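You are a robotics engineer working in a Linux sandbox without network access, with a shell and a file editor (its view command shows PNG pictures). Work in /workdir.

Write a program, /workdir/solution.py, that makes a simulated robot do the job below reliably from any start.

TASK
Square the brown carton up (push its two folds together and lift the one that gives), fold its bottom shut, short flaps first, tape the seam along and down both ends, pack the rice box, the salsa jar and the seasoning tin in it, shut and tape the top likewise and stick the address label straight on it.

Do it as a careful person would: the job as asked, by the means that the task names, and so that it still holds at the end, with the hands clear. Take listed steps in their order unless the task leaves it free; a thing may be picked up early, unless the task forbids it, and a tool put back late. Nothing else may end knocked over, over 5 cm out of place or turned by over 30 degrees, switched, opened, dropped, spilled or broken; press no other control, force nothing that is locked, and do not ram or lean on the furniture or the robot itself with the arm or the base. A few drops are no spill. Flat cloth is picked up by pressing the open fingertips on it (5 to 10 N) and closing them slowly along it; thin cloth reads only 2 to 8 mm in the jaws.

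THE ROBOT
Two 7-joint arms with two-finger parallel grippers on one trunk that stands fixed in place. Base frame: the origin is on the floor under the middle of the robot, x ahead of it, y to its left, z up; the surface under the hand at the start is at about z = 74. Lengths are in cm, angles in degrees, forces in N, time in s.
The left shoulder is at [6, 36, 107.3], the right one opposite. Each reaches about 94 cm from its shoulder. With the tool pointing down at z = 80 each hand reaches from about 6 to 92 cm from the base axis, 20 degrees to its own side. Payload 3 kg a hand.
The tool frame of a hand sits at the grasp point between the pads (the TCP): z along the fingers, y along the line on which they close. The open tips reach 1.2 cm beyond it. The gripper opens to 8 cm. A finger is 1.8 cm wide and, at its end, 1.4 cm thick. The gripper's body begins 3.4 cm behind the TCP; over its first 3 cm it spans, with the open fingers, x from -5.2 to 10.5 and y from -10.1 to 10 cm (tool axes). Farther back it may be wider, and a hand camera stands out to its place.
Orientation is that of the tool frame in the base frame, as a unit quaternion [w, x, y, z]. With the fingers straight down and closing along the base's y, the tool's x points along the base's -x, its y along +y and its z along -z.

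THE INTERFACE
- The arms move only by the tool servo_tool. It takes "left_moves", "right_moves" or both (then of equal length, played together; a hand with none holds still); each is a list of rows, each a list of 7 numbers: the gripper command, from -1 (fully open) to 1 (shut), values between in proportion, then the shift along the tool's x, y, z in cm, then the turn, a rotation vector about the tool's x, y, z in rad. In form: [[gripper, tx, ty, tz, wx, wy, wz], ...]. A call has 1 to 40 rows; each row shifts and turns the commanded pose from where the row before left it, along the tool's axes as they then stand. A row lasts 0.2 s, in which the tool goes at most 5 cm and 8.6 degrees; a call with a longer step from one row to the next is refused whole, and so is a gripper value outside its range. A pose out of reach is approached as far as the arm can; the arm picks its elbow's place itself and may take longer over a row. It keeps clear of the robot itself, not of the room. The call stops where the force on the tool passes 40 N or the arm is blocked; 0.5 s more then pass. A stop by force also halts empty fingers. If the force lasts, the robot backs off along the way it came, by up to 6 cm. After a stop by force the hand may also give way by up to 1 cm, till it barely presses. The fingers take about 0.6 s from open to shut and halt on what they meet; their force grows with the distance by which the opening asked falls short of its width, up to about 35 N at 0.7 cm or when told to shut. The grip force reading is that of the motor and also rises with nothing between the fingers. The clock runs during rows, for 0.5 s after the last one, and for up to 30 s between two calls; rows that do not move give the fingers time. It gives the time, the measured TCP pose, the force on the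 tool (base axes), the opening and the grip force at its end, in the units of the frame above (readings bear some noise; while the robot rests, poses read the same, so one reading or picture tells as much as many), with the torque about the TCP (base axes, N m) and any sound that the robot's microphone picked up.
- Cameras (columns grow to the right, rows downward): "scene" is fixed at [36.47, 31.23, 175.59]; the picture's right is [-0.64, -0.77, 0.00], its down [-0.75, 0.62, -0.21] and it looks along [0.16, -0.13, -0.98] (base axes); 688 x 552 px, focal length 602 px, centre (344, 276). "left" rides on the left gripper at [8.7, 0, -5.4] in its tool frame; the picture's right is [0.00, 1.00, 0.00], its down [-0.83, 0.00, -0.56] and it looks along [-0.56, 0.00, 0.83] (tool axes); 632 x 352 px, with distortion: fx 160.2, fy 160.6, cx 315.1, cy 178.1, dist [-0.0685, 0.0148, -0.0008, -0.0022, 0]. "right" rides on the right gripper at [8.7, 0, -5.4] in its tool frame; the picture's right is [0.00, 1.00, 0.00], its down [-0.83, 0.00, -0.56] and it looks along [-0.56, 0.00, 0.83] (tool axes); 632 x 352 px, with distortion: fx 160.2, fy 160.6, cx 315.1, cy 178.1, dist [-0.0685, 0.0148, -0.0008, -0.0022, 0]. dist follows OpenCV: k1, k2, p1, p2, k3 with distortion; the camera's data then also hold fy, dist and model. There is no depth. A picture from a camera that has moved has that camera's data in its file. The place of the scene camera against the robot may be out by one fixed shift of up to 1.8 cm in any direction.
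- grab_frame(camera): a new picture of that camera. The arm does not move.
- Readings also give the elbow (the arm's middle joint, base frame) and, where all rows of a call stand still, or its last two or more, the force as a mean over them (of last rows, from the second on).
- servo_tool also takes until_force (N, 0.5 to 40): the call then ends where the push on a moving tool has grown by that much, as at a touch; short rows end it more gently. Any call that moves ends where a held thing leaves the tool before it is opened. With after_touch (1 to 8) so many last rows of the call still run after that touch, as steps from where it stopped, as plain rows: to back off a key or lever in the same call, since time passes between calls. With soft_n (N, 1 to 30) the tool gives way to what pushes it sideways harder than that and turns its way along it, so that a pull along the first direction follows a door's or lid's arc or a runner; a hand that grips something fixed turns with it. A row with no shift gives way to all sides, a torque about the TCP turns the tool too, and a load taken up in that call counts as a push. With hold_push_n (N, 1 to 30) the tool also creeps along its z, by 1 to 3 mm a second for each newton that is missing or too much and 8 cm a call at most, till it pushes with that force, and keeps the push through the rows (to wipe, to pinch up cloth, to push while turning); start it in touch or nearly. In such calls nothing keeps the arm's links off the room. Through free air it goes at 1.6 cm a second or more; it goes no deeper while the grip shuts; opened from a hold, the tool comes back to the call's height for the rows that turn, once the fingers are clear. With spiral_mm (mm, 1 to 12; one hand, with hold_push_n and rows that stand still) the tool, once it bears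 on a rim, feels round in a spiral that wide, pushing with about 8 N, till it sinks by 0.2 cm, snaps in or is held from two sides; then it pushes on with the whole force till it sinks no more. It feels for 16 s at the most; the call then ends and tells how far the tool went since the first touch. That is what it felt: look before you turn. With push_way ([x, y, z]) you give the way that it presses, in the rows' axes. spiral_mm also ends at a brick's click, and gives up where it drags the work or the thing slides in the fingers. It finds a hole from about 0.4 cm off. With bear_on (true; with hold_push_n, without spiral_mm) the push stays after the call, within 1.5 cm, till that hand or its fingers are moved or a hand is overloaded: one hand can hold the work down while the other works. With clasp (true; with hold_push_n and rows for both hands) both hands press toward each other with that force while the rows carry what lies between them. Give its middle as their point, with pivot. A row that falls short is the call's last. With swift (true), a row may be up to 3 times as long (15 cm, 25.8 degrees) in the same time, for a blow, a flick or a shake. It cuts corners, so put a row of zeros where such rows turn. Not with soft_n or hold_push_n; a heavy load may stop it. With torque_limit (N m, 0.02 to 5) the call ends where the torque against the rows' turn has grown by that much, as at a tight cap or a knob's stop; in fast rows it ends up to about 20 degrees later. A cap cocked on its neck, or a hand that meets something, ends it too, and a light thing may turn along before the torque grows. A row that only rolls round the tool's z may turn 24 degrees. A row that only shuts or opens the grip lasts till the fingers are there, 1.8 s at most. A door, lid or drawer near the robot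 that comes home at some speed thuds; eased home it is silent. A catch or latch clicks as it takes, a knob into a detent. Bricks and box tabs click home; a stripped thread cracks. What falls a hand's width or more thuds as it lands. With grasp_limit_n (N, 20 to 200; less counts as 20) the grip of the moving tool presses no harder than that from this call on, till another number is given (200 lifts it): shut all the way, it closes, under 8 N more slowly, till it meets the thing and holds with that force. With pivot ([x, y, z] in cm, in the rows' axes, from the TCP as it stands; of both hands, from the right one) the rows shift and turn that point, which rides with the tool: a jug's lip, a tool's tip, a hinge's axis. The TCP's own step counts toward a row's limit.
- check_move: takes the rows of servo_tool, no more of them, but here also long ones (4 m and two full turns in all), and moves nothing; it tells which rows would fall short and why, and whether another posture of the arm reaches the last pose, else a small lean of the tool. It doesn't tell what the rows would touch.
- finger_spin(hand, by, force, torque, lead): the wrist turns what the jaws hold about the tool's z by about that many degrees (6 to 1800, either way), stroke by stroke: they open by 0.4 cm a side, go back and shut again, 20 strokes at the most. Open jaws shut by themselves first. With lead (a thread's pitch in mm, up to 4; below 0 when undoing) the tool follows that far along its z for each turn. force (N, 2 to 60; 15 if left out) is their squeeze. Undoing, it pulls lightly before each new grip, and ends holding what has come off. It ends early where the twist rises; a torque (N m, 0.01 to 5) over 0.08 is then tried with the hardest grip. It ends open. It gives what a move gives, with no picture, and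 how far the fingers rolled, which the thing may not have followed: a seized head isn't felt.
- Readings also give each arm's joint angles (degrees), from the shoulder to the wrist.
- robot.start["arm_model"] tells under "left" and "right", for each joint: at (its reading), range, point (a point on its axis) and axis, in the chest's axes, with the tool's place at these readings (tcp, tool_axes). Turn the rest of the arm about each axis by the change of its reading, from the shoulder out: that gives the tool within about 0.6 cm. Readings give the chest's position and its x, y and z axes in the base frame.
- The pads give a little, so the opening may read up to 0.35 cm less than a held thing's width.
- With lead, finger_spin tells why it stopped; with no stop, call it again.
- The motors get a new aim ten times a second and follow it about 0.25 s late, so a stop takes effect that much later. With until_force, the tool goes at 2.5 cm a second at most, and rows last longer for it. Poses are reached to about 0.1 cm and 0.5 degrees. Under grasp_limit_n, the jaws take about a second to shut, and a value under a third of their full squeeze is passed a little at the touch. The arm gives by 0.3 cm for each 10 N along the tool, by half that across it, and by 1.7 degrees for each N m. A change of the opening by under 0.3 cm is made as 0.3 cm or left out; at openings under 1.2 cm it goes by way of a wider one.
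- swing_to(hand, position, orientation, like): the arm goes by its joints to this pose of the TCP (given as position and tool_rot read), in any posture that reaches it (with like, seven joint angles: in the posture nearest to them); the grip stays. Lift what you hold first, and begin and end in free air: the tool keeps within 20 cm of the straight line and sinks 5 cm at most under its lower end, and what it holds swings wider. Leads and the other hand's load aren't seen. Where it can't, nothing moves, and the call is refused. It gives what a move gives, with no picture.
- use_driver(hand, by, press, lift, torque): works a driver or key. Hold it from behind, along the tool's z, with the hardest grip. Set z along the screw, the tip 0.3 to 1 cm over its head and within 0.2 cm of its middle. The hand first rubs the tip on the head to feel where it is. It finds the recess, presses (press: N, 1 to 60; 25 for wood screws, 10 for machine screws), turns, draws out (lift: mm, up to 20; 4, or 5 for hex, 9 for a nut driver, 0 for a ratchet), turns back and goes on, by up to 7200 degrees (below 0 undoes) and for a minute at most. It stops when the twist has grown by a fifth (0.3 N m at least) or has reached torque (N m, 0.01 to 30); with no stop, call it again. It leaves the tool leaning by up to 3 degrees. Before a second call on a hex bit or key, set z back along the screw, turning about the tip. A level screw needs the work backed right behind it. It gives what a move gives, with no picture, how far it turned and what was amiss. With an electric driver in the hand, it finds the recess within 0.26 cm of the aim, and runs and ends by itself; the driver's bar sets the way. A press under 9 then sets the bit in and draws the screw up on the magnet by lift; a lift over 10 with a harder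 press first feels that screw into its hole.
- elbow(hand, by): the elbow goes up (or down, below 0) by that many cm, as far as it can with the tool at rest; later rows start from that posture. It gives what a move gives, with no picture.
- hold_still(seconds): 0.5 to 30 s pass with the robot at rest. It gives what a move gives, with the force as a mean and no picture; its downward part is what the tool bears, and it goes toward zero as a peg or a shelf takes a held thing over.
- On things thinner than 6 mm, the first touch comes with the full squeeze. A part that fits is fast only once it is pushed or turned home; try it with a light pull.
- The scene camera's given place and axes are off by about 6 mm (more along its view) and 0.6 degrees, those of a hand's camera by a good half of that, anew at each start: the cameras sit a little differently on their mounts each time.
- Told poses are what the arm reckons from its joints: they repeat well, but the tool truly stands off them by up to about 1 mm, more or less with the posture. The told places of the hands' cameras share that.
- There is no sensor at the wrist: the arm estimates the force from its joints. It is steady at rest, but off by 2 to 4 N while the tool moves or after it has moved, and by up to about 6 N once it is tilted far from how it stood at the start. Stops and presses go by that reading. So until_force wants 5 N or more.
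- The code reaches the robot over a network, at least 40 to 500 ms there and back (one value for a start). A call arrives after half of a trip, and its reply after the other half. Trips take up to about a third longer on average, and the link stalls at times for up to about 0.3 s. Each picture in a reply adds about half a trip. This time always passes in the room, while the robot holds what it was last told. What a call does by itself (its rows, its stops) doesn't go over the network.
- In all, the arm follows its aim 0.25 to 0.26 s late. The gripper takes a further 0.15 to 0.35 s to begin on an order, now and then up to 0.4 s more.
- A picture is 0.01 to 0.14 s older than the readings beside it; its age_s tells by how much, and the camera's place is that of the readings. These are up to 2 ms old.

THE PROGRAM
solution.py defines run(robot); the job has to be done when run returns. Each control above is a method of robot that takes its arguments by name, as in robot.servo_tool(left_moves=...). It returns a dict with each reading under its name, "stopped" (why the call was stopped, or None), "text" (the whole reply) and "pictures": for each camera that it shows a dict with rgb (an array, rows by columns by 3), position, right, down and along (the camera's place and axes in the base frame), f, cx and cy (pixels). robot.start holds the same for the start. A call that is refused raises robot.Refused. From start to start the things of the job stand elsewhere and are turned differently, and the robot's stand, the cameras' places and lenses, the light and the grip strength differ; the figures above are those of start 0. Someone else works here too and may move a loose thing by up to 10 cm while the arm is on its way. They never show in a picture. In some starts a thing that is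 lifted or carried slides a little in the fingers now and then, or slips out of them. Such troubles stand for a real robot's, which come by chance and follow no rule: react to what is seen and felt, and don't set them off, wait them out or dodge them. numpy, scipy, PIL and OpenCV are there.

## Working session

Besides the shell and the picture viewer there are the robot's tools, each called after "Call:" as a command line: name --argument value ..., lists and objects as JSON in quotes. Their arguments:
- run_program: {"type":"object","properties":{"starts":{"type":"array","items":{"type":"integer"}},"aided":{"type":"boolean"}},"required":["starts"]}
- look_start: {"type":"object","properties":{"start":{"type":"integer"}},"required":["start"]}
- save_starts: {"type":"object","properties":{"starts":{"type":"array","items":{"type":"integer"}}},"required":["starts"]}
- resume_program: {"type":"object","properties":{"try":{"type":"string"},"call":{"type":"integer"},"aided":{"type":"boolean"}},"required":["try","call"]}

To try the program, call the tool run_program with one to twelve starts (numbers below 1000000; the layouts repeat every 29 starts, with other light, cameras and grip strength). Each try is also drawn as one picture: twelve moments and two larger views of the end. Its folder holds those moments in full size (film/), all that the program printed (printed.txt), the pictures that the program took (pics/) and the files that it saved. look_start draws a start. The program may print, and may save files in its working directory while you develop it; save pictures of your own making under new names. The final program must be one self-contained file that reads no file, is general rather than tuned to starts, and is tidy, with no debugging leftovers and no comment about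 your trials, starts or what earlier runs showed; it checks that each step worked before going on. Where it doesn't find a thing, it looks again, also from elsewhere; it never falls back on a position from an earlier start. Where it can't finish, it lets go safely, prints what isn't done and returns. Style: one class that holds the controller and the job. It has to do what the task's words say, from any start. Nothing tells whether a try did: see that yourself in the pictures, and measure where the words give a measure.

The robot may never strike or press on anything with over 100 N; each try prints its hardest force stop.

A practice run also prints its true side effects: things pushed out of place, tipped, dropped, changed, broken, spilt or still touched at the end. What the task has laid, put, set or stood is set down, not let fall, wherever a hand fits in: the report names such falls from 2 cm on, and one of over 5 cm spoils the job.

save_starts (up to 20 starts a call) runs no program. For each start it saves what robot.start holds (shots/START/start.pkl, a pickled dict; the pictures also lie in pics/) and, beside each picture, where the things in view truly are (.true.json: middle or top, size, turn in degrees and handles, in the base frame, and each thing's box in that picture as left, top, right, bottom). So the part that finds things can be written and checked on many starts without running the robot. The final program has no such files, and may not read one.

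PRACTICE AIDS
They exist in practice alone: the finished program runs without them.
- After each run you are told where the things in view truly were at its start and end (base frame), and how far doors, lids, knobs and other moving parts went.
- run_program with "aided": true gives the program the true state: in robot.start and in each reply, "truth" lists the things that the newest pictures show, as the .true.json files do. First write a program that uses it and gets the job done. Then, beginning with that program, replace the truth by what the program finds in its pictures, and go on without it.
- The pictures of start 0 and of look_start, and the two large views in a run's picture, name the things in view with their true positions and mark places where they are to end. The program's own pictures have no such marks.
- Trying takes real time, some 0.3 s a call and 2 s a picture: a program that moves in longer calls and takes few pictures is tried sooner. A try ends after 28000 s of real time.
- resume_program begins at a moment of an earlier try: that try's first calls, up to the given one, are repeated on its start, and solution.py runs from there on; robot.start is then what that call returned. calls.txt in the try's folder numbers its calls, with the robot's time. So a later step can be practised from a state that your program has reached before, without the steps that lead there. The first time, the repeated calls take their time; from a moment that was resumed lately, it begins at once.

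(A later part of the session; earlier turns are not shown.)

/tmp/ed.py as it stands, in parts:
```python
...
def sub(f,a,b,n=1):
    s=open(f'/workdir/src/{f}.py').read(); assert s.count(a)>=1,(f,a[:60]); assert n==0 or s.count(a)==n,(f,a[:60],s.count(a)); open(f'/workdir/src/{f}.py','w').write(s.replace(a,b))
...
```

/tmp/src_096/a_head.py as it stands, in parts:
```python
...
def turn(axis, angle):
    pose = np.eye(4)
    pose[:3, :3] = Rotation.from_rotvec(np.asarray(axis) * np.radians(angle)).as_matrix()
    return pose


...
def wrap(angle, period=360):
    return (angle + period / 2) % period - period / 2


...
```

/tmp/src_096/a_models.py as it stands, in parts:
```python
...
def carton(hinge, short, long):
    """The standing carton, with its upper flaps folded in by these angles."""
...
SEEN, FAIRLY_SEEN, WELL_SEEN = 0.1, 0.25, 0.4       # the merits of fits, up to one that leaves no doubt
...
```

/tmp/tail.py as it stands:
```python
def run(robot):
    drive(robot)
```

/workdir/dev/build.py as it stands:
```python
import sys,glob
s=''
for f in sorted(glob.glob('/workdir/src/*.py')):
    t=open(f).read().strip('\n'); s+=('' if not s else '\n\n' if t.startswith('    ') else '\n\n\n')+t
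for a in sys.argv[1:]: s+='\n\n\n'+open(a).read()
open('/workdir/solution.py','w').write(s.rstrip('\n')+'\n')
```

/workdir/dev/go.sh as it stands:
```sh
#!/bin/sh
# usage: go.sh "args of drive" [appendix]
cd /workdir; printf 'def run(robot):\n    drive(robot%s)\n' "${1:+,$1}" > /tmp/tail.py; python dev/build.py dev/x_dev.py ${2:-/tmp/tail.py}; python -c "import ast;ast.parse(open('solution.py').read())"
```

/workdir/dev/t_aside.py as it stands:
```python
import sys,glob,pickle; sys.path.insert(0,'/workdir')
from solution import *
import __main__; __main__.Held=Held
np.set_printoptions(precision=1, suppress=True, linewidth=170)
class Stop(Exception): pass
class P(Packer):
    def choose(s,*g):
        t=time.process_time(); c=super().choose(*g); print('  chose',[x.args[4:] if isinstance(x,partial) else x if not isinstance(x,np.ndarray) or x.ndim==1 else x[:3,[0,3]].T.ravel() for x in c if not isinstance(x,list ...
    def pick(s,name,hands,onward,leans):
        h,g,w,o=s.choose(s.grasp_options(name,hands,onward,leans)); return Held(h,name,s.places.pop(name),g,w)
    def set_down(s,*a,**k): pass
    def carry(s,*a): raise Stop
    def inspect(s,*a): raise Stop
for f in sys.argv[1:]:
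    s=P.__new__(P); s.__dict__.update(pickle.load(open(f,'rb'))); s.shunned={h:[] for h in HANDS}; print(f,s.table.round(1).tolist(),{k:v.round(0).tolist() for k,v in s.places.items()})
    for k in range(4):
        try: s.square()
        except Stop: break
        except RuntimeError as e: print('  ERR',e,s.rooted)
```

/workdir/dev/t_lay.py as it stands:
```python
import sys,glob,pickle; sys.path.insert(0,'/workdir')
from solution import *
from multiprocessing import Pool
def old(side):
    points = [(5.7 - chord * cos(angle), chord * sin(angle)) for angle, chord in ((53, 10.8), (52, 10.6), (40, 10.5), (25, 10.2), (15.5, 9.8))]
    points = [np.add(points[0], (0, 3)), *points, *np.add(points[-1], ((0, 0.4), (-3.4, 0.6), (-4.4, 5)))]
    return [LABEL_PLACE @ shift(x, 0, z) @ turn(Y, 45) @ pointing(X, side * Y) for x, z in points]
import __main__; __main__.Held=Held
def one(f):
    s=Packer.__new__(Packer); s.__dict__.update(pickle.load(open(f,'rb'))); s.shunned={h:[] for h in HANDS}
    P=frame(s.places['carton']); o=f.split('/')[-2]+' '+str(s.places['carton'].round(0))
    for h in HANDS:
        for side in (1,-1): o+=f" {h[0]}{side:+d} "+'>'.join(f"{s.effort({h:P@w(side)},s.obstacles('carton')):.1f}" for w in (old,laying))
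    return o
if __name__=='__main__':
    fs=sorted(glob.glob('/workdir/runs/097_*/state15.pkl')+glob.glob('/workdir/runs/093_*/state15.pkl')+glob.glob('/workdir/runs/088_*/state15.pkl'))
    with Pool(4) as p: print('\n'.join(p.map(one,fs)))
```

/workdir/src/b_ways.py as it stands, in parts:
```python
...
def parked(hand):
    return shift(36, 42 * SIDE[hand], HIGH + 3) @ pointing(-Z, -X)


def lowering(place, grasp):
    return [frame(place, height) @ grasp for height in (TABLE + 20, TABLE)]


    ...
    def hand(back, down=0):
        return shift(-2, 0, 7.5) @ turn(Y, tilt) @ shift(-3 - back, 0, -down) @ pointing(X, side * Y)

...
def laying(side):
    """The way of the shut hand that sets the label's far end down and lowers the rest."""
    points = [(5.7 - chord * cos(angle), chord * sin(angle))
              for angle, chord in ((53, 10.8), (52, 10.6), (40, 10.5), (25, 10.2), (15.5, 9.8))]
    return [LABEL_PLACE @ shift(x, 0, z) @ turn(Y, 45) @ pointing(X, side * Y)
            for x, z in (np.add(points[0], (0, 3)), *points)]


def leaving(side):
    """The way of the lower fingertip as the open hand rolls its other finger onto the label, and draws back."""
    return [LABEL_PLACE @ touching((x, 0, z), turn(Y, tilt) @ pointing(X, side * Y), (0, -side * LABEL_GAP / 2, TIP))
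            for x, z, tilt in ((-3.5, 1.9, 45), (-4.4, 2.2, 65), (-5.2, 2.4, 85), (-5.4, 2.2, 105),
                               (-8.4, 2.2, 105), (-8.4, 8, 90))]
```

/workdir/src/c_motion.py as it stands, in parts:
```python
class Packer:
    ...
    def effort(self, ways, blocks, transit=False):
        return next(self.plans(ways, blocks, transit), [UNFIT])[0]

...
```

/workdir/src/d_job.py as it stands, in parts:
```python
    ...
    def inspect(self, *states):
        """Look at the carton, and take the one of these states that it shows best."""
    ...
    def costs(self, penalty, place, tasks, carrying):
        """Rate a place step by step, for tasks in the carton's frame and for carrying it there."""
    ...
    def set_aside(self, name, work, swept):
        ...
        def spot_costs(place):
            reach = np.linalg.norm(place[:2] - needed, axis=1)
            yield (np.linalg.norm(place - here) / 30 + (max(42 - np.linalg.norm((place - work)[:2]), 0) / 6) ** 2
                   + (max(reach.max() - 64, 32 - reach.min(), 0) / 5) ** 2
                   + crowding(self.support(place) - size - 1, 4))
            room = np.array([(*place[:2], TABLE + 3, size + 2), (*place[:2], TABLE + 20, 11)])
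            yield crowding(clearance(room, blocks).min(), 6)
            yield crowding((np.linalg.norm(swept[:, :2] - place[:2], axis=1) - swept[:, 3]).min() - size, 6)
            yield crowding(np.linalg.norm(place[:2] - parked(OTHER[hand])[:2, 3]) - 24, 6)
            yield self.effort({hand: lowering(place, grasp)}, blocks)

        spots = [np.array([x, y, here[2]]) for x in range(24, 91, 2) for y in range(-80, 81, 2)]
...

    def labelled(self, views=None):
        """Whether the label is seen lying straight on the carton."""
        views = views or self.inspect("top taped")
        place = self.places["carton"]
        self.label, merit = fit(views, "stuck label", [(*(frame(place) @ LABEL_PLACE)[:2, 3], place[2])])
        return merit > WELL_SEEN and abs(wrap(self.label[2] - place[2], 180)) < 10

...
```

Call:
resume_program --try "105_start2017" --call 78 --aided true

```text
start 2017: the program ran to its end; ended at 178 s after 21 calls; force stops 0; side effects: none; picture: runs/107_start2017/film.png
truly, at the start (base frame, cm): brown carton middle [47.7, 20.5, 74.2], turned -71.0 degrees; rice box middle [40.8, 40.0, 77.6], turned 87.0 degrees; brown carton inside top [43.4, 19.0, 82.3], turned -71.0 degrees; salsa jar middle [34.3, -12.3, 77.5], turned -68.0 degrees; seasoning tin middle [51.5, 47.2, 77.7], turned 13.0 degrees; address label middle [49.2, 59.9, 81.5], turned -87.0 degrees; label feeder middle [51.8, 60.0, 77.7], turned -87.0 degrees; brown carton back top flap middle [61.5, 8.3, 75.1], turned to 0.0 degrees (shut 90.0, open 0.0); brown carton back wall middle [52.8, 5.3, 75.1], turned to 178.0 degrees (shut 90.0, open 0.0); brown carton left wall middle [46.5, 23.8, 74.8], turned to 2.0 degrees (shut 90.0, open 0.0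); brown carton left top flap middle [54.8, 26.6, 74.8], turned to 0.0 degrees (shut 90.0, open 0.0); brown carton left bottom flap middle [38.2, 21.0, 74.8], turned to 0.0 degrees (shut 90.0, open 0.0); brown carton back bottom flap middle [44.2, 2.4, 75.1], turned to 0.0 degrees (shut 90.0, open 0.0); red tape gun middle [58.2, -17.8, 76.9], turned 32.0 degrees; brown carton front top flap middle [56.3, 23.4, 74.2], turned to 0.0 degrees (shut 90.0, open 0.0); brown carton front bottom flap middle [39.0, 17.5, 74.2], turned to 0.0 degrees (shut 90.0, open 0.0)
truly, at the end (base frame, cm): brown carton middle [54.7, 26.3, 85.5], turned -83.0 degrees; rice box middle [40.8, 40.0, 77.6], turned 87.0 degrees; salsa jar middle [34.3, -12.3, 77.5], turned -68.0 degrees; seasoning tin middle [51.5, 47.2, 77.7], turned 13.0 degrees; address label middle [56.1, 20.4, 97.2], turned -83.0 degrees; brown carton left bottom flap middle [46.8, 19.6, 96.9], turned to 1.6 degrees (shut 90.0, open 0.0); brown carton left wall middle [55.4, 20.7, 97.0], turned to 77.4 degrees (shut 90.0, open 0.0); brown carton left top flap middle [64.1, 21.8, 97.0], turned to 0.1 degrees (shut 90.0, open 0.0); brown carton front bottom flap middle [45.7, 25.2, 85.5], turned to 0.0 degrees (shut 90.0, open 0.0); brown carton back bottom flap middle [47.7, 9.0, 85.6], turned to 0.4 degrees (shut 90.0, open 0.0); brown carton back wall middle [56.8, 10.1, 85.6], turned to 102.6 degrees (shut 90.0, open 0.0); brown carton back top flap middle [65.8, 11.3, 85.6], turned to 0.2 degrees (shut 90.0, open 0.0); brown carton right bottom flap middle [47.4, 14.6, 74.2], turned to 0.7 degrees (shut 90.0, open 0.0); brown carton right wall middle [56.1, 15.7, 74.2], turned to 77.4 degrees (shut 90.0, open 0.0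)
truly, parts that move: brown carton back top flap turns from 90 (shut) to 0 (open) degrees: 0 at the start, 0 to 0.2 on the way, 0.2 at the end; brown carton back wall turns from 90 (shut) to 0 (open) degrees: 178 at the start, 45 to 178 on the way, 102.6 at the end; brown carton left wall turns from 90 (shut) to 0 (open) degrees: 2 at the start, 2 to 135 on the way, 77.4 at the end; brown carton left top flap turns from 90 (shut) to 0 (open) degrees: 0 at the start, 0 to 0.1 on the way, 0.1 at the end; brown carton left bottom flap turns from 90 (shut) to 0 (open) degrees: 0 at the start, 0 to 8 on the way, 1.6 at the end; brown carton back bottom flap turns from 90 (shut) to 0 (open) degrees: 0 at the start, 0 to 0.5 on the way, 0.4 at the end; brown carton front top flap turns from 90 (shut) to 0 (open) degrees: 0 at the start, 0 to 0.1 on the way, 0 at the end; brown carton front bottom flap turns from 90 (shut) to 0 (open) degrees: 0 at the start, 0 to 0 on the way, 0 at the end
1.4 [([0.4, 0.1, 1.3], 0, 23)]
open [([0.4, 0.2, 1.3], 0, 25)]
roll [([0.6, 0.2, 1.5], 0, 24)]
roll [([0.8, 0.2, 1.6], 0, 19)]
roll [([0.9, 0.2, 1.6], 0, 14)]
[95 t170]      felt 1.6 [0.6, 0.0, 0.5, 0.3, 2.8, 6.5] 10.3 w 4.39
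press [([1.0, 0.3, 1.0], 0, 1)]
end [([0.1, 0.2, -0.4], 0, 0)]
```

```bash
cd /workdir && grep -n "SEEN =" src/*.py; for r in 093 097 104; do for f in runs/${r}_*/log.txt; do echo -n "$(grep 'stuck label' $f | tail -2 | sed 's/.*\] \([-0-9.]*\) .*/\1/' | cut -c1-5 | tr '\n' ' ')| "; done; echo; done; W=200 dev/lg 105_start2024 1 2 | grep -v " mv " | head -30; W=200 dev/lg 104_start2024 1 2 | grep -v " mv " | head -30; grep -n -B3 -A2 "40 N" runs/105_start2031/log.txt | cut -c1-170
```

```text
src/a_models.py:100:SEEN, FAIRLY_SEEN, WELL_SEEN = 0.1, 0.25, 0.4       # the merits of fits, up to one that leaves no doubt
0.78 0.79 | 0.75 0.76 | 0.80 0.80 | 0.74 0.75 | 0.67 0.75 | 0.78 0.78 | 0.77 0.76 | 0.81 0.83 | 0.78 0.78 | 0.80 0.80 | 0.82 0.81 | 0.76 0.76 | 
0.81 0.80 | 0.78 0.78 | 0.79 0.81 | 0.76 0.77 | 0.71 0.72 | -0.32 -0.20 | 0.78 0.78 | 0.80 0.79 | 0.72 0.73 | 0.74 0.78 | 0.77 0.76 | 0.78 0.78 | 
-0.32 -0.33 | 0.66 0.66 | 0.82 0.82 | 0.79 0.79 | 0.80 0.79 | 0.75 0.76 | 0.72 0.80 | | 0.83 0.82 | 0.79 0.78 | 0.83 0.75 | 0.40 0.41 | 
[13 t9] STEP 1 square the carton up
[13 t9] chose [0.0, ([60.1, 11.4, -2.6]), None] 1s
[13 t9] chose ['right', ([-1. , 0. , 0. , 0. , 0. , 6.4]), (5.4), (7.800000000000001)] 0s
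[13 t9] chose [60. -42. 0.] 0s
[13 t9] chose ['right', ([-1. , 0. , 0. , 0. , 0. , 6.4]), (5.4), (7.800000000000001)] 0s
[19 t27] see jar [59.4 -12.9 0.] 0.68 moved [0. 0. 0.] err [-0.01, 0.02] 11.0
[21 t29] see jar [59.4 -12.8 0.] 0.67 moved [-0. 0. 0.] err [-0.04, 0.06] 11.0
[29 t42] holding jar True 5.21 grip 29.3
[35 t52] chose ['left', ([-1. , 0. , 0. , 1.2, 0. , 6.6]), (4.0), (6.4)] 0s
[35 t52] TROUBLE RuntimeError('there is no room for it within reach') ['square', 'settle', 'set_aside', 'choose', 'choose']
 l [36 41.9 115] F[-1.1 -0.9 -0.3] q[-5 -47 -5 148 -3 79 -8.] | r [60 -42.1 95.5] F[0.1 0.2 0.1] q[7 8 -14 127 3 45 -8.] gap 52.3 9 5
[42 t60] see flat [60. 11.4 -2.6] 0.85 moved [-0. 0. 0.] 
[42 t60] merits tall=0.13 flat=0.85
[42 t60] NOT DONE
[42 t60] chose [1.0, ([60. , 11.4, -2.6]), None] 1s
[42 t60] chose ['left', ([-1. , 0. , 0. , 0. , 0. , 6.8]), (3.4), (5.8)] 0s
[42 t60] chose [54. 42. 106.2] 0s
[42 t60] chose ['left', ([-1. , 0. , 0. , 0. , 0. , 6.8]), (3.4), (5.8)] 0s
[48 t71] see tin [55.4 38.4 104.6] 0.79 moved [0.1 0. -1.5] err [-0.01, -0.03] -0.4
[50 t73] see tin [55.3 38.4 105.4] 0.74 moved [-0. 0. 0.8] err [-0.06, 0.02] 0.4
[58 t85] holding tin True 3.39 grip 29.2
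[69 t100] see flat [60.1 11.4 -2.6] 0.85 moved [0.1 0. 0.] [60.7, 19.7, 74.2] yaw -93.0 tilt 0 baW178 leW2 riW2
[74 t110] see flat [60.5 11.8 -2.2] 0.21 moved [0.4 0.4 0.4] [60.7, 19.7, 74.2] yaw -93.0 tilt 0 baW178 leW2 riW2
[79 t134] mv
[87 t152] see tall [60.5 14.7 -3.6] 0.71 moved [0.4 3.3 -1.] [61.0, 21.6, 85.5] yaw -93.0 tilt 76 baW104 leW76 riW76
[87 t152] merits tall=0.71 flat=0.36
[87 t152] END real 297
[13 t10] STEP 1 square the carton up
[13 t10] chose [0.0, ([60. , 11.4, -2.5]), None] 1s
[13 t10] chose ['right', ([-1. , 0. , 0. , 0. , 0. , 6.4]), (5.4), (7.800000000000001)] 0s
[13 t10] chose [62. -42. 0.] 0s
[13 t10] chose ['right', ([-1. , 0. , 0. , 0. , 0. , 6.4]), (5.4), (7.800000000000001)] 0s
[19 t31] see jar [59.3 -12.8 0.] 0.68 moved [0. 0.1 0.] err None None
[21 t33] see jar [59.3 -12.9 0.] 0.67 moved [0. -0. 0.] err None None
[29 t46] holding jar True 5.14 grip 27.1
[35 t56] chose ['left', ([-1. , 0. , 0. , 1.2, 0. , 6.6]), (4.0), (6.4)] 0s
[35 t56] chose [82. 24. 45.2] 0s
[35 t56] chose ['left', ([1. , -0. , 0. , -1.2, 0. , 6.6]), (4.0), (6.4)] 0s
[42 t67] see rice [68.7 39.1 45.2] 0.90 moved [0. 0.1 0.] err None None
[44 t69] see rice [68.7 39. 45.6] 0.84 moved [0. -0. 0.4] err None None
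[52 t82] holding rice True 3.99 grip 28.6
[58 t92] chose ['left', ([-1. , 0. , 0. , 0. , 0. , 6.8]), (3.4), (5.8)] 0s
[58 t92] chose [68. 40. -74.5] 0s
[58 t92] chose ['left', ([-1. , 0. , 0. , 0. , 0. , 6.8]), (3.4), (5.8)] 0s
[65 t101] see tin [55.5 38.3 -73.7] 0.86 moved [0.1 0. 0.8] err None None
[67 t102] see tin [55.5 38.2 -74.5] 0.87 moved [0. -0.1 -0.8] err None None
[75 t115] holding tin True 3.39 grip 28.8
[86 t130] see flat [60.1 11.4 -2.8] 0.85 moved [0. 0. -0.3] 
[91 t140] see flat [60.6 11.8 -1.8] 0.32 moved [0.5 0.5 1.1] 
[96 t165] mv
[104 t182] see tall [60.4 13.6 -2.8] 0.74 moved [0.3 2.2 0.] 
[104 t182] merits tall=0.74 flat=0.33
[104 t182] STEP 2 stand it on its top
25-[48 t118]      mv l [52.9 35.2 77.3] F[ 1.2  0.2 -0.5] w8.0 r [47.5  5.5 77.2] F[-1.3  2.8  0.5] w8.0
26-[50 t118]   see flat [51.  20.5 81.4] 0.60 moved [0.7 0.1 1.4] [42.4, 21.8, 74.2] yaw -10.0 tilt 0 baW178 leW2
27-[51 t120]      mv l [52.9 35.3 75.4] F[-0.7  1.4 -0.3] w8.0 r [47.6  5.6 75.3] F[-1.9  0.   2.3] w8.0
28:[52 t122]    >> stopped in row 5 (right hand): the force on the tool passed its limit at 40 N (the readings are from after the
29-[53 t123]      mv l [52.7 34.2 75.4] F[ 0.4  8.1 -1.3] w8.0 r [47.9  6.7 75.3] F[-2.9 -6.3  0.7] w8.0
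30-[54 t128]      mv l [61.9 25.5 75.5] F[ 7.9  0.3 -0.9] w8.0 r [34.  22.6 75.4] F[-9.7 -0.6 -1.6] w8.0
```

```bash
cd /workdir && cat > /tmp/e1.py <<'EOF'
from ed import *
sub('d_job','''            yield self.effort({hand: lowering(place, grasp)}, blocks)
''','''            yield min(self.effort({hand: lowering(place, turn(Z, yaw) @ grasp)}, blocks) for yaw in (0, 180))
''')
sub('d_job','''return merit > WELL_SEEN and abs(wrap(self.label''','''return merit > 0.55 and abs(wrap(self.label''')
sub('d_job','''    def labelled(self, views=None):
        """Whether the label is seen lying straight on the carton."""
        views = views or self.inspect("top taped")
        place = self.places["carton"]
''','''    def labelled(self):
        """Whether the label is seen lying straight on the carton."""
        views = self.inspect("top taped")
        place = self.places["carton"]
''')
EOF
dev/py /tmp/e1.py; python dev/build.py; python - <<'EOF'
s=open('/workdir/dev/t_lay.py').read()
s=s.replace("for w in (old,laying))","for w in (laying,lambda k:laying(k)+leaving(k)))").replace("088_","104_")
open('/workdir/dev/t_lay.py','w').write(s)
EOF
python dev/t_lay.py; python dev/t_aside.py runs/104_start2024/state1.pkl; python dev/lint.py; sed -n '/def stick_label/,/def press_label/p' src/d_job.py
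```

```text
093_start1023 [49. 16. 17.] l+1 0.8>0.8 l-1 0.7>0.7 r+1 0.1>0.8 r-1 0.1>0.2
093_start1039 [49. 15. 18.] l+1 0.8>0.8 l-1 0.7>0.7 r+1 0.1>0.8 r-1 0.1>0.2
093_start70 [57.  8. 14.] l+1 0.0>0.0 l-1 0.0>0.5 r+1 0.0>0.8 r-1 0.0>0.1
093_start72 [48. 17. 25.] l+1 0.7>0.7 l-1 1.4>1.4 r+1 0.1>0.7 r-1 0.1>0.2
093_start73 [ 60. -24.  12.] l+1 0.3>1.7 l-1 0.3>2.2 r+1 9.0>0.5 r-1 8.3>0.0
093_start79 [50. 15. 16.] l+1 1.0>1.0 l-1 0.7>0.7 r+1 0.1>0.8 r-1 0.1>0.2
093_start80 [56. 12. 15.] l+1 0.0>0.0 l-1 0.0>0.7 r+1 0.1>0.8 r-1 0.1>0.2
093_start81 [59.  7. 15.] l+1 0.0>0.0 l-1 0.0>0.4 r+1 0.1>0.7 r-1 0.0>0.1
093_start83 [56. 11. 15.] l+1 0.0>0.0 l-1 0.0>0.7 r+1 0.1>0.8 r-1 0.0>0.1
093_start84 [49. 16. 19.] l+1 0.8>0.8 l-1 0.7>0.7 r+1 0.1>0.8 r-1 0.1>0.2
093_start85 [59.  7. 11.] l+1 0.0>0.0 l-1 0.0>0.7 r+1 0.0>0.8 r-1 0.0>0.1
093_start86 [56. 11. 14.] l+1 0.0>0.0 l-1 0.0>0.7 r+1 0.0>0.8 r-1 0.0>0.1
097_start2004 [64.  2.  1.] l+1 0.0>0.0 l-1 0.6>1.2 r+1 0.0>0.8 r-1 0.0>0.1
097_start2013 [58.  9. 11.] l+1 0.0>0.0 l-1 0.1>0.8 r+1 0.0>0.8 r-1 0.0>0.1
097_start2014 [55. 11. 11.] l+1 0.0>0.0 l-1 0.0>0.7 r+1 0.1>0.8 r-1 0.1>0.2
097_start2015 [48. 18. 23.] l+1 0.6>0.6 l-1 0.7>0.7 r+1 0.1>0.7 r-1 0.1>0.2
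097_start2016 [ 60. -24.  12.] l+1 0.2>1.6 l-1 0.2>2.1 r+1 8.8>0.5 r-1 8.1>0.0
097_start2017 [56. 12. 13.] l+1 0.0>0.0 l-1 0.0>0.7 r+1 0.1>0.8 r-1 0.1>0.2
097_start2018 [49. 17. 17.] l+1 0.7>0.7 l-1 0.6>0.6 r+1 0.1>0.7 r-1 0.1>0.2
097_start2019 [58.  6. 11.] l+1 0.0>0.0 l-1 0.0>0.5 r+1 0.0>0.8 r-1 0.0>0.1
097_start2020 [58.  7. 12.] l+1 0.0>0.0 l-1 0.0>0.5 r+1 0.0>0.8 r-1 0.0>0.1
097_start2021 [56. 14. 10.] l+1 0.0>0.0 l-1 0.1>0.6 r+1 0.1>1.0 r-1 0.1>0.2
097_start2022 [50. 15. 18.] l+1 0.9>0.9 l-1 0.7>0.7 r+1 0.1>0.8 r-1 0.1>0.2
097_start2023 [56. 11. 11.] l+1 0.0>0.0 l-1 0.0>0.7 r+1 0.1>0.8 r-1 0.1>0.2
104_start2024 [57.  7. 14.] l+1 0.0>0.0 l-1 0.0>0.4 r+1 0.0>0.8 r-1 0.0>0.1
104_start2025 [50. 15. 18.] l+1 0.9>0.9 l-1 0.7>0.7 r+1 0.1>0.8 r-1 0.1>0.2
104_start2026 [55. 12. 11.] l+1 0.0>0.0 l-1 0.0>0.7 r+1 0.1>0.8 r-1 0.1>0.2
104_start2027 [50. 18. 17.] l+1 0.7>0.7 l-1 0.6>0.6 r+1 0.1>0.8 r-1 0.1>0.2
104_start2028 [59.  7. 13.] l+1 0.0>0.0 l-1 0.0>0.5 r+1 0.1>0.8 r-1 0.0>0.1
104_start2029 [55. 12. 11.] l+1 0.0>0.0 l-1 0.0>0.7 r+1 0.1>0.8 r-1 0.1>0.1
104_start2030 [49. 18. 20.] l+1 0.8>0.8 l-1 0.6>0.6 r+1 0.1>0.8 r-1 0.1>0.2
104_start2032 [60. 14.  3.] l+1 1.9>0.0 l-1 1.9>0.7 r+1 0.1>3.5 r-1 0.1>0.9
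104_start2033 [64.  2.  1.] l+1 0.0>0.0 l-1 0.2>1.2 r+1 0.0>0.8 r-1 0.0>0.1
104_start2034 [52. 13. 16.] l+1 0.1>0.2 l-1 0.2>0.7 r+1 0.1>0.7 r-1 0.1>0.1
104_start2035 [56. 12.  9.] l+1 0.0>0.0 l-1 0.0>0.7 r+1 0.1>0.8 r-1 0.1>0.2
runs/104_start2024/state1.pkl [[-1.0, 0.0, 48.4], [-0.0, -1.0, -49.7], [1.0, -0.0, -91.5], [0.0, 1.0, -46.7]] {'carton': [60.0, 11.0, -3.0], 'leaflet': [99.0, 7.0, -11.0], 'gun': [67.0, -26.0, 12.0], 'label': [82.0, 39.0, 13.0], 'rice': [69.0, 39.0, 45.0], 'jar': [59.0, -13.0, 0.0], 'tin': [55.0, 38.0, -74.0]}
  chose [0.0, array([60. , 11.4, -2.5]), None] 1s
  chose ['right', array([-1. ,  0. ,  0. ,  0. ,  0. ,  6.4]), np.float64(5.4), np.float64(7.800000000000001)] 0s
  chose [ 62. -42.   0.] 0s
  chose ['right', array([-1. ,  0. ,  0. ,  0. ,  0. ,  6.4]), np.float64(5.4), np.float64(7.800000000000001)] 0s
  chose ['left', array([-1. ,  0. ,  0. ,  1.2,  0. ,  6.6]), np.float64(4.0), np.float64(6.4)] 0s
  chose [82.  24.  45.2] 0s
  chose ['left', array([ 1. , -0. ,  0. , -1.2,  0. ,  6.6]), np.float64(4.0), np.float64(6.4)] 0s
  chose ['left', array([-1. ,  0. ,  0. ,  0. ,  0. ,  6.8]), np.float64(3.4), np.float64(5.8)] 0s
  chose [ 68.   40.  -74.5] 0s
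  chose ['left', array([-1. ,  0. ,  0. ,  0. ,  0. ,  6.8]), np.float64(3.4), np.float64(5.8)] 0s
unused def run
blank runs [] one blank before def []
no docstring ['folds', '__init__', 'grasp_costs', 'spot_costs']
    def stick_label(self):
        """Peel the label off, unless it hangs on a finger already, and lay it on the carton from its far end on."""
        if self.peeler is None or self.track(self.look(self.places["label"]), "label", FAIRLY_SEEN):
            self.peel_label()
        hand, side = self.peeler
        down, off = (frame(self.places["carton"]) @ way(side) for way in (laying, leaving))
        self.enter_alone(hand, [*down, *off], 0, self.obstacles("carton"))
        self.go(hand, down[0], rest=3)
        self.go(hand, *down[1:], step=0.4, rest=5)
        self.opening[hand], self.load[hand] = 1.4, ()
        self.go(hand, shift(z=0.4) @ down[-1], rest=4)
        self.opening[hand] = LABEL_GAP
        self.go(hand, off[0], step=0.8, rest=3)
        self.go(hand, *off[1:-2], step=0.4, rest=1)
        self.feel(hand, -Z, 7)
        self.go(hand, *off[-3:], step=0.4)

    def labelled(self):
        """Whether the label is seen lying straight on the carton."""
        views = self.inspect("top taped")
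        place = self.places["carton"]
        self.label, merit = fit(views, "stuck label", [(*(frame(place) @ LABEL_PLACE)[:2, 3], place[2])])
        return merit > 0.55 and abs(wrap(self.label[2] - place[2], 180)) < 10

    def press_label(self):
```

```bash
cd /workdir
rm -rf /tmp/src_108; cp -r src /tmp/src_108; dev/go.sh ""
```

```text
(no output)
```

Call:
run_program --starts '[2031,2036,2037,2038,2039,2044,2045,2053,2059,2060,2063,2064]' --aided false

```text
start 2031: the program ran to its end; ended at 1006 s after 556 calls; force stops 1, the hardest at 40 N; side effects: none; picture: runs/108_start2031/film.png
truly, at the start (base frame, cm): rice box middle [46.9, 48.3, 77.6], turned 131.0 degrees; brown carton inside top [41.6, 17.4, 82.3], turned -10.0 degrees; salsa jar middle [30.0, 1.6, 77.5], turned -140.0 degrees; seasoning tin middle [38.2, 55.1, 77.7], turned -91.0 degrees; address label middle [61.8, 52.5, 81.5], turned -94.0 degrees; brown carton back bottom flap middle [56.5, 10.0, 75.1], turned to 0.0 degrees (shut 90.0, open 0.0); brown carton front bottom flap middle [40.8, 12.8, 74.2], turned to 0.0 degrees (shut 90.0, open 0.0); brown carton left bottom flap middle [37.4, 13.8, 74.8], turned to 0.0 degrees (shut 90.0, open 0.0); brown carton back wall middle [58.1, 19.0, 75.1], turned to 178.0 degrees (shut 90.0, open 0.0); brown carton left wall middle [38.9, 22.4, 74.8], turned to 2.0 degrees (shut 90.0, open 0.0); red tape gun middle [54.2, -11.0, 76.9], turned 21.0 degrees; brown carton back top flap middle [59.7, 27.9, 75.1], turned to 0.0 degrees (shut 90.0, open 0.0); brown carton front top flap middle [44.0, 30.7, 74.2], turned to 0.0 degrees (shut 90.0, open 0.0); brown carton left top flap middle [40.4, 31.0, 74.8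], turned to 0.0 degrees (shut 90.0, open 0.0); label feeder middle [64.4, 52.3, 77.7], turned -94.0 degrees; leaflet middle [83.3, 19.6, 87.3], turned -93.0 degrees
truly, at the end (base frame, cm): brown carton middle [49.5, 26.0, 79.2], turned 15.0 degrees; address label middle [50.2, 21.9, 84.5], turned -73.0 degrees; brown carton front top flap middle [50.6, 22.1, 84.3], turned to 90.1 degrees (shut 90.0, open 0.0); brown carton back top flap middle [53.3, 14.3, 84.3], turned to 89.8 degrees (shut 90.0, open 0.0); brown carton left top flap middle [44.6, 16.3, 83.9], turned to 89.8 degrees (shut 90.0, open 0.0); brown carton right top flap middle [59.3, 20.1, 83.9], turned to 89.8 degrees (shut 90.0, open 0.0); brown carton back wall middle [54.4, 10.4, 79.2], turned to 92.3 degrees (shut 90.0, open 0.0); red tape gun middle [54.2, -10.9, 76.9], turned 21.0 degrees; brown carton left wall middle [40.7, 15.1, 79.2], turned to 87.7 degrees (shut 90.0, open 0.0); brown carton right wall middle [63.2, 21.3, 79.2], turned to 87.7 degrees (shut 90.0, open 0.0); label feeder middle [64.4, 52.3, 77.7], turned -94.0 degrees
truly, parts that move: brown carton back bottom flap turns from 90 (shut) to 0 (open) degrees: 0 at the start, 0 to 90.3 on the way, 90 at the end; brown carton front bottom flap turns from 90 (shut) to 0 (open) degrees: 0 at the start, 0 to 90.3 on the way, 90 at the end; brown carton left bottom flap turns from 90 (shut) to 0 (open) degrees: 0 at the start, 0 to 162.3 on the way, 89.7 at the end; brown carton back wall turns from 90 (shut) to 0 (open) degrees: 178 at the start, 45 to 178 on the way, 92.3 at the end; brown carton left wall turns from 90 (shut) to 0 (open) degrees: 2 at the start, 2 to 135 on the way, 87.7 at the end; brown carton back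 top flap turns from 90 (shut) to 0 (open) degrees: 0 at the start, -41.5 to 90.3 on the way, 89.8 at the end; brown carton front top flap turns from 90 (shut) to 0 (open) degrees: 0 at the start, -42.3 to 90.3 on the way, 90.1 at the end; brown carton left top flap turns from 90 (shut) to 0 (open) degrees: 0 at the start, -83.3 to 96.9 on the way, 89.8 at the end
all done

start 2036: the program ran to its end; ended at 1030 s after 538 calls; force stops 0; side effects: none; picture: runs/108_start2036/film.png
truly, at the start (base frame, cm): brown carton middle [52.8, 17.9, 74.2], turned -11.0 degrees; rice box middle [53.7, 42.7, 77.6], turned 86.0 degrees; brown carton inside top [51.9, 13.6, 82.3], turned -11.0 degrees; salsa jar middle [46.1, -12.7, 77.5], turned 97.0 degrees; seasoning tin middle [44.2, 38.9, 77.7], turned -83.0 degrees; address label middle [76.4, 46.3, 81.5], turned -74.0 degrees; brown carton back bottom flap middle [66.6, 5.8, 75.1], turned to 0.0 degrees (shut 90.0, open 0.0); brown carton front bottom flap middle [50.9, 9.0, 74.2], turned to 0.0 degrees (shut 90.0, open 0.0); brown carton back wall middle [68.4, 14.8, 75.1], turned to 178.0 degrees (shut 90.0, open 0.0); brown carton left bottom flap middle [47.6, 10.1, 74.8], turned to 0.0 degrees (shut 90.0, open 0.0); brown carton left top flap middle [51.1, 27.2, 74.8], turned to 0.0 degrees (shut 90.0, open 0.0); red tape gun middle [68.2, -21.1, 76.9], turned 2.0 degrees; leaflet middle [89.7, 12.1, 87.3], turned -103.0 degrees; brown carton left wall middle [49.3, 18.6, 74.8], turned to 2.0 degrees (shut 90.0, open 0.0); brown carton front top flap middle [54.6, 26.9, 74.2], turned to 0.0 degrees (shut 90.0, open 0.0); brown carton back top flap middle [70.2, 23.7, 75.1], turned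 to 0.0 degrees (shut 90.0, open 0.0)
truly, at the end (base frame, cm): brown carton middle [54.5, 18.1, 79.2], turned 9.0 degrees; address label middle [55.8, 14.0, 84.5], turned -80.0 degrees; brown carton front top flap middle [55.1, 14.1, 84.3], turned to 90.0 degrees (shut 90.0, open 0.0); brown carton back top flap middle [56.8, 6.0, 84.3], turned to 89.6 degrees (shut 90.0, open 0.0); brown carton left top flap middle [48.4, 8.9, 83.9], turned to 89.7 degrees (shut 90.0, open 0.0); brown carton back wall middle [57.4, 2.0, 79.2], turned to 91.4 degrees (shut 90.0, open 0.0); brown carton right top flap middle [63.5, 11.2, 83.9], turned to 89.7 degrees (shut 90.0, open 0.0); brown carton left wall middle [44.4, 8.2, 79.2], turned to 88.6 degrees (shut 90.0, open 0.0); red tape gun middle [68.2, -21.0, 76.9], turned 3.0 degrees; brown carton right wall middle [67.5, 11.9, 79.2], turned to 88.6 degrees (shut 90.0, open 0.0)
truly, parts that move: brown carton back bottom flap turns from 90 (shut) to 0 (open) degrees: 0 at the start, 0 to 90.3 on the way, 90 at the end; brown carton front bottom flap turns from 90 (shut) to 0 (open) degrees: 0 at the start, 0 to 90.3 on the way, 90 at the end; brown carton back wall turns from 90 (shut) to 0 (open) degrees: 178 at the start, 45 to 178 on the way, 91.4 at the end; brown carton left bottom flap turns from 90 (shut) to 0 (open) degrees: 0 at the start, -0.1 to 161.9 on the way, 89.7 at the end; brown carton left top flap turns from 90 (shut) to 0 (open) degrees: 0 at the start, -82.9 to 91.8 on the way, 89.7 at the end; brown carton left wall turns from 90 (shut) to 0 (open) degrees: 2 at the start, 2 to 135 on the way, 88.6 at the end; brown carton front top flap turns from 90 (shut) to 0 (open) degrees: 0 at the start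, -42.3 to 90 on the way, 90 at the end; brown carton back top flap turns from 90 (shut) to 0 (open) degrees: 0 at the start, -43.1 to 90 on the way, 89.6 at the end
all done

start 2037: the program ran to its end; ended at 865 s after 513 calls; force stops 0; side effects: none; picture: runs/108_start2037/film.png
truly, at the start (base frame, cm): rice box middle [68.1, 54.5, 77.6], turned 81.0 degrees; brown carton inside top [62.0, 19.0, 82.3], turned -90.0 degrees; salsa jar middle [56.0, -14.8, 77.5], turned -90.0 degrees; seasoning tin middle [56.6, 44.3, 77.7], turned -105.0 degrees; address label middle [77.0, 48.0, 81.5], turned -90.0 degrees; brown carton back bottom flap middle [57.4, 3.0, 75.1], turned to 0.0 degrees (shut 90.0, open 0.0); brown carton back wall middle [66.5, 3.0, 75.1], turned to 178.0 degrees (shut 90.0, open 0.0); brown carton front bottom flap middle [57.4, 19.0, 74.2], turned to 0.0 degrees (shut 90.0, open 0.0); brown carton left bottom flap middle [57.7, 22.5, 74.8], turned to 0.0 degrees (shut 90.0, open 0.0); brown carton back top flap middle [75.6, 3.0, 75.1], turned to 0.0 degrees (shut 90.0, open 0.0); brown carton left wall middle [66.5, 22.5, 74.8], turned to 2.0 degrees (shut 90.0, open 0.0); brown carton front top flap middle [75.6, 19.0, 74.2], turned to 0.0 degrees (shut 90.0, open 0.0); red tape gun middle [70.4, -23.1, 76.9], turned 10.0 degrees; brown carton left top flap middle [75.2, 22.5, 74.8], turned to 0.0 degrees (shut 90.0, open 0.0)
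truly, at the end (base frame, cm): brown carton middle [59.9, 21.4, 79.2], turned 8.0 degrees; address label middle [61.3, 17.4, 84.5], turned -81.0 degrees; brown carton front top flap middle [60.5, 17.4, 84.3], turned to 90.0 degrees (shut 90.0, open 0.0); brown carton left top flap middle [53.8, 12.4, 83.9], turned to 89.7 degrees (shut 90.0, open 0.0); brown carton back top flap middle [62.2, 9.4, 84.3], turned to 89.7 degrees (shut 90.0, open 0.0); brown carton right top flap middle [68.9, 14.3, 83.9], turned to 89.7 degrees (shut 90.0, open 0.0); brown carton back wall middle [62.8, 5.3, 79.2], turned to 92.3 degrees (shut 90.0, open 0.0); brown carton left wall middle [49.8, 11.7, 79.2], turned to 87.7 degrees (shut 90.0, open 0.0); brown carton right wall middle [72.9, 15.1, 79.2], turned to 87.7 degrees (shut 90.0, open 0.0); red tape gun middle [70.6, -23.0, 76.9], turned 10.0 degrees; label feeder middle [79.6, 48.0, 77.7], turned -90.0 degrees
truly, parts that move: brown carton back bottom flap turns from 90 (shut) to 0 (open) degrees: 0 at the start, 0 to 90.3 on the way, 90 at the end; brown carton back wall turns from 90 (shut) to 0 (open) degrees: 178 at the start, 45 to 178 on the way, 92.3 at the end; brown carton front bottom flap turns from 90 (shut) to 0 (open) degrees: 0 at the start, 0 to 90.3 on the way, 90 at the end; brown carton left bottom flap turns from 90 (shut) to 0 (open) degrees: 0 at the start, 0 to 162.4 on the way, 89.7 at the end; brown carton back top flap turns from 90 (shut) to 0 (open) degrees: 0 at the start, -41.8 to 90.1 on the way, 89.7 at the end; brown carton left wall turns from 90 (shut) to 0 (open) degrees: 2 at the start, 2 to 135 on the way, 87.7 at the end; brown carton front top flap turns from 90 (shut) to 0 (open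) degrees: 0 at the start, -42.8 to 90 on the way, 90 at the end; brown carton left top flap turns from 90 (shut) to 0 (open) degrees: 0 at the start, -83.2 to 93.6 on the way, 89.7 at the end
all done
9@214:stopped in row 5 (left hand): the held thing left the tool;  | 9@225:notdone

start 2038: the program ran to its end; ended at 1024 s after 545 calls; force stops 0; side effects: none; picture: runs/108_start2038/film.png
truly, at the start (base frame, cm): rice box middle [41.4, 48.5, 77.6], turned 5.0 degrees; brown carton inside top [37.9, 20.3, 82.3], turned -90.0 degrees; salsa jar middle [33.6, -11.2, 77.5], turned -99.0 degrees; seasoning tin middle [45.8, 39.8, 77.7], turned -180.0 degrees; address label middle [56.9, 44.9, 81.5], turned -72.0 degrees; brown carton back wall middle [42.4, 4.3, 75.1], turned to 178.0 degrees (shut 90.0, open 0.0); brown carton back bottom flap middle [33.3, 4.2, 75.1], turned to 0.0 degrees (shut 90.0, open 0.0); brown carton back top flap middle [51.6, 4.4, 75.1], turned to 0.0 degrees (shut 90.0, open 0.0); brown carton front bottom flap middle [33.2, 20.2, 74.2], turned to 0.0 degrees (shut 90.0, open 0.0); red tape gun middle [52.3, -13.9, 76.9], turned 7.0 degrees; brown carton left wall middle [42.3, 23.8, 74.8], turned to 2.0 degrees (shut 90.0, open 0.0); brown carton front top flap middle [51.5, 20.4, 74.2], turned to 0.0 degrees (shut 90.0, open 0.0); brown carton left bottom flap middle [33.6, 23.7, 74.8], turned to 0.0 degrees (shut 90.0, open 0.0); brown carton left top flap middle [51.0, 23.9, 74.8], turned to 0.0 degrees (shut 90.0, open 0.0); label feeder middle [59.4, 45.8, 77.7], turned -72.0 degrees
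truly, at the end (base frame, cm): brown carton middle [52.7, 19.8, 79.2], turned 9.0 degrees; address label middle [53.7, 15.5, 84.5], turned -80.0 degrees; brown carton front top flap middle [53.4, 15.8, 84.3], turned to 90.0 degrees (shut 90.0, open 0.0); brown carton back top flap middle [55.3, 7.7, 84.3], turned to 89.6 degrees (shut 90.0, open 0.0); brown carton left top flap middle [46.8, 10.7, 83.9], turned to 89.7 degrees (shut 90.0, open 0.0); brown carton back wall middle [55.9, 3.7, 79.2], turned to 92.3 degrees (shut 90.0, open 0.0); red tape gun middle [52.2, -13.7, 76.9], turned 8.0 degrees; brown carton right top flap middle [61.9, 12.8, 83.9], turned to 89.7 degrees (shut 90.0, open 0.0); label feeder middle [59.4, 45.8, 77.7], turned -72.0 degrees; brown carton left wall middle [42.8, 9.9, 79.2], turned to 87.7 degrees (shut 90.0, open 0.0); brown carton right wall middle [65.9, 13.6, 79.2], turned to 87.7 degrees (shut 90.0, open 0.0)
truly, parts that move: brown carton back wall turns from 90 (shut) to 0 (open) degrees: 178 at the start, 45 to 178 on the way, 92.3 at the end; brown carton back bottom flap turns from 90 (shut) to 0 (open) degrees: 0 at the start, 0 to 90.3 on the way, 90 at the end; brown carton back top flap turns from 90 (shut) to 0 (open) degrees: 0 at the start, -42 to 90 on the way, 89.6 at the end; brown carton front bottom flap turns from 90 (shut) to 0 (open) degrees: 0 at the start, 0 to 90.3 on the way, 90 at the end; brown carton left wall turns from 90 (shut) to 0 (open) degrees: 2 at the start, 2 to 135 on the way, 87.7 at the end; brown carton front top flap turns from 90 (shut) to 0 (open) degrees: 0 at the start, -42.2 to 90 on the way, 90 at the end; brown carton left bottom flap turns from 90 (shut) to 0 (open) degrees: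 0 at the start, 0 to 163 on the way, 89.7 at the end; brown carton left top flap turns from 90 (shut) to 0 (open) degrees: 0 at the start, -83.3 to 93.1 on the way, 89.7 at the end
all done

start 2039: the program ran to its end; ended at 985 s after 549 calls; force stops 0; side effects: none; picture: runs/108_start2039/film.png
truly, at the start (base frame, cm): brown carton middle [46.9, 19.6, 74.2], turned -96.0 degrees; rice box middle [46.5, 50.6, 77.6], turned -14.0 degrees; brown carton inside top [42.5, 20.1, 82.3], turned -96.0 degrees; salsa jar middle [36.3, -13.8, 77.5], turned -67.0 degrees; seasoning tin middle [50.5, 38.5, 77.7], turned 91.0 degrees; address label middle [63.8, 37.6, 81.5], turned -102.0 degrees; brown carton back top flap middle [54.2, 2.8, 75.1], turned to 0.0 degrees (shut 90.0, open 0.0); brown carton back wall middle [45.2, 3.8, 75.1], turned to 178.0 degrees (shut 90.0, open 0.0); label feeder middle [66.4, 37.1, 77.7], turned -102.0 degrees; brown carton front top flap middle [56.0, 18.7, 74.2], turned to 0.0 degrees (shut 90.0, open 0.0); red tape gun middle [58.0, -19.3, 76.9], turned 15.0 degrees; brown carton left bottom flap middle [38.6, 24.1, 74.8], turned to 0.0 degrees (shut 90.0, open 0.0); brown carton left top flap middle [56.0, 22.2, 74.8], turned to 0.0 degrees (shut 90.0, open 0.0); brown carton left wall middle [47.3, 23.1, 74.8], turned to 2.0 degrees (shut 90.0, open 0.0); leaflet middle [87.0, 6.8, 87.3], turned -93.0 degrees; brown carton back bottom flap middle [36.1, 4.7, 75.1], turned to 0.0 degrees (shut 90.0, open 0.0)
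truly, at the end (base frame, cm): brown carton middle [47.0, 25.3, 79.2], turned 17.0 degrees; address label middle [48.4, 21.4, 84.5], turned -73.0 degrees; brown carton front top flap middle [48.2, 21.4, 84.3], turned to 90.0 degrees (shut 90.0, open 0.0); brown carton back top flap middle [51.3, 13.7, 84.3], turned to 89.6 degrees (shut 90.0, open 0.0); brown carton left top flap middle [42.4, 15.4, 83.9], turned to 89.7 degrees (shut 90.0, open 0.0); brown carton right top flap middle [57.1, 19.7, 83.9], turned to 89.7 degrees (shut 90.0, open 0.0); brown carton back wall middle [52.5, 9.8, 79.2], turned to 92.2 degrees (shut 90.0, open 0.0); brown carton left wall middle [38.6, 14.1, 79.2], turned to 87.8 degrees (shut 90.0, open 0.0); red tape gun middle [57.7, -19.5, 76.9], turned 17.0 degrees; brown carton right wall middle [60.9, 21.0, 79.2], turned to 87.8 degrees (shut 90.0, open 0.0); label feeder middle [66.3, 37.1, 77.7], turned -102.0 degrees
truly, parts that move: brown carton back top flap turns from 90 (shut) to 0 (open) degrees: 0 at the start, -41.6 to 90 on the way, 89.6 at the end; brown carton back wall turns from 90 (shut) to 0 (open) degrees: 178 at the start, 45 to 178 on the way, 92.2 at the end; brown carton front top flap turns from 90 (shut) to 0 (open) degrees: 0 at the start, -42.9 to 90 on the way, 90 at the end; brown carton left bottom flap turns from 90 (shut) to 0 (open) degrees: 0 at the start, 0 to 161.7 on the way, 89.7 at the end; brown carton left top flap turns from 90 (shut) to 0 (open) degrees: 0 at the start, -83.3 to 92.8 on the way, 89.7 at the end; brown carton left wall turns from 90 (shut) to 0 (open) degrees: 2 at the start, 2 to 135 on the way, 87.8 at the end; brown carton back bottom flap turns from 90 (shut) to 0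 (open) degrees: 0 at the start, 0 to 90.3 on the way, 90 at the end; brown carton front bottom flap turns from 90 (shut) to 0 (open) degrees: 0 at the start, 0 to 90.3 on the way, 90 at the end
all done
4@103:stopped in row 4 (right hand): the held thing left the tool; | 4@116:notdone

start 2044: the program ran to its end; ended at 1039 s after 583 calls; force stops 0; side effects: none; picture: runs/108_start2044/film.png
truly, at the start (base frame, cm): rice box middle [54.0, 36.1, 77.6], turned -1.0 degrees; brown carton inside top [41.0, 18.5, 82.3], turned -96.0 degrees; salsa jar middle [31.2, -13.9, 77.5], turned -68.0 degrees; seasoning tin middle [41.7, 38.9, 77.7], turned 170.0 degrees; address label middle [51.0, 50.1, 81.5], turned -72.0 degrees; brown carton back wall middle [43.8, 2.2, 75.1], turned to 178.0 degrees (shut 90.0, open 0.0); brown carton back top flap middle [52.9, 1.3, 75.1], turned to 0.0 degrees (shut 90.0, open 0.0); brown carton back bottom flap middle [34.7, 3.1, 75.1], turned to 0.0 degrees (shut 90.0, open 0.0); brown carton front top flap middle [54.5, 17.2, 74.2], turned to 0.0 degrees (shut 90.0, open 0.0); label feeder middle [53.5, 50.9, 77.7], turned -72.0 degrees; brown carton left wall middle [45.8, 21.6, 74.8], turned to 2.0 degrees (shut 90.0, open 0.0); brown carton left top flap middle [54.5, 20.7, 74.8], turned to 0.0 degrees (shut 90.0, open 0.0); leaflet middle [73.9, 15.0, 87.3], turned -91.0 degrees; brown carton front bottom flap middle [36.3, 19.0, 74.2], turned to 0.0 degrees (shut 90.0, open 0.0); brown carton left bottom flap middle [37.1, 22.5, 74.8], turned to 0.0 degrees (shut 90.0, open 0.0); red tape gun middle [53.2, -25.3, 76.9], turned -13.0 degrees
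truly, at the end (base frame, cm): brown carton middle [43.9, 25.7, 79.2], turned 20.0 degrees; address label middle [46.1, 21.9, 84.6], turned -69.0 degrees; brown carton front top flap middle [45.3, 21.9, 84.3], turned to 90.1 degrees (shut 90.0, open 0.0); brown carton back top flap middle [48.7, 14.4, 84.3], turned to 89.9 degrees (shut 90.0, open 0.0); brown carton left top flap middle [39.8, 15.7, 83.9], turned to 89.8 degrees (shut 90.0, open 0.0); brown carton right top flap middle [54.2, 20.7, 83.9], turned to 89.8 degrees (shut 90.0, open 0.0); brown carton back wall middle [50.2, 10.6, 79.2], turned to 92.3 degrees (shut 90.0, open 0.0); brown carton left wall middle [36.1, 14.1, 79.2], turned to 87.7 degrees (shut 90.0, open 0.0); label feeder middle [53.5, 51.0, 77.7], turned -72.0 degrees; brown carton right wall middle [58.0, 22.2, 79.2], turned to 87.7 degrees (shut 90.0, open 0.0); leaflet middle [74.0, 15.0, 87.3], turned -91.0 degrees; red tape gun middle [53.2, -25.1, 76.9], turned -11.0 degrees
truly, parts that move: brown carton back wall turns from 90 (shut) to 0 (open) degrees: 178 at the start, 45 to 178 on the way, 92.3 at the end; brown carton back top flap turns from 90 (shut) to 0 (open) degrees: 0 at the start, -42.9 to 90.3 on the way, 89.9 at the end; brown carton back bottom flap turns from 90 (shut) to 0 (open) degrees: 0 at the start, 0 to 90.3 on the way, 90 at the end; brown carton front top flap turns from 90 (shut) to 0 (open) degrees: 0 at the start, -43.4 to 90.3 on the way, 90.1 at the end; brown carton left wall turns from 90 (shut) to 0 (open) degrees: 2 at the start, 2 to 135 on the way, 87.7 at the end; brown carton left top flap turns from 90 (shut) to 0 (open) degrees: 0 at the start, -83.4 to 93.3 on the way, 89.8 at the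 end; brown carton front bottom flap turns from 90 (shut) to 0 (open) degrees: 0 at the start, 0 to 90.3 on the way, 90 at the end; brown carton left bottom flap turns from 90 (shut) to 0 (open) degrees: 0 at the start, 0 to 161.8 on the way, 89.7 at the end
all done
11@337:stopped in row 3 (left hand): the held thing left the tool;  | 11@354:notdone

start 2045: the program ran to its end; ended at 1433 s after 819 calls; force stops 0; side effects: none; picture: runs/108_start2045/film.png
truly, at the start (base frame, cm): rice box middle [83.7, 5.6, 77.6], turned -152.0 degrees; brown carton inside top [61.9, -20.1, 82.3], turned -116.0 degrees; salsa jar middle [34.0, -43.3, 77.5], turned -112.0 degrees; seasoning tin middle [84.8, -29.3, 77.7], turned -70.0 degrees; address label middle [89.6, -13.5, 81.5], turned -98.0 degrees; brown carton back bottom flap middle [50.7, -32.4, 75.1], turned to 0.0 degrees (shut 90.0, open 0.0); brown carton back wall middle [58.9, -36.4, 75.1], turned to 178.0 degrees (shut 90.0, open 0.0); brown carton back top flap middle [67.1, -40.5, 75.1], turned to 0.0 degrees (shut 90.0, open 0.0); brown carton front bottom flap middle [57.7, -18.1, 74.2], turned to 0.0 degrees (shut 90.0, open 0.0); red tape gun middle [39.0, -63.6, 76.9], turned -12.0 degrees; brown carton left bottom flap middle [59.6, -15.1, 74.8], turned to 0.0 degrees (shut 90.0, open 0.0); brown carton left wall middle [67.5, -18.9, 74.8], turned to 2.0 degrees (shut 90.0, open 0.0); brown carton front top flap middle [74.1, -26.1, 74.2], turned to 0.0 degrees (shut 90.0, open 0.0); brown carton left top flap middle [75.3, -22.8, 74.8], turned to 0.0 degrees (shut 90.0, open 0.0)
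truly, at the end (base frame, cm): brown carton middle [58.7, -15.8, 79.2], turned 13.0 degrees; address label middle [59.7, -19.9, 84.5], turned -78.0 degrees; brown carton back top flap middle [61.5, -27.8, 84.3], turned to 89.7 degrees (shut 90.0, open 0.0); brown carton left top flap middle [53.1, -25.5, 83.9], turned to 89.7 degrees (shut 90.0, open 0.0); brown carton back wall middle [62.4, -31.8, 79.2], turned to 90.3 degrees (shut 90.0, open 0.0); brown carton front top flap middle [59.6, -19.8, 84.3], turned to 89.9 degrees (shut 90.0, open 0.0); brown carton left wall middle [49.2, -26.4, 79.2], turned to 89.7 degrees (shut 90.0, open 0.0); brown carton right top flap middle [68.0, -22.1, 83.9], turned to 89.7 degrees (shut 90.0, open 0.0); red tape gun middle [39.2, -63.6, 76.9], turned -11.0 degrees; brown carton right wall middle [71.9, -21.2, 79.2], turned to 89.7 degrees (shut 90.0, open 0.0)
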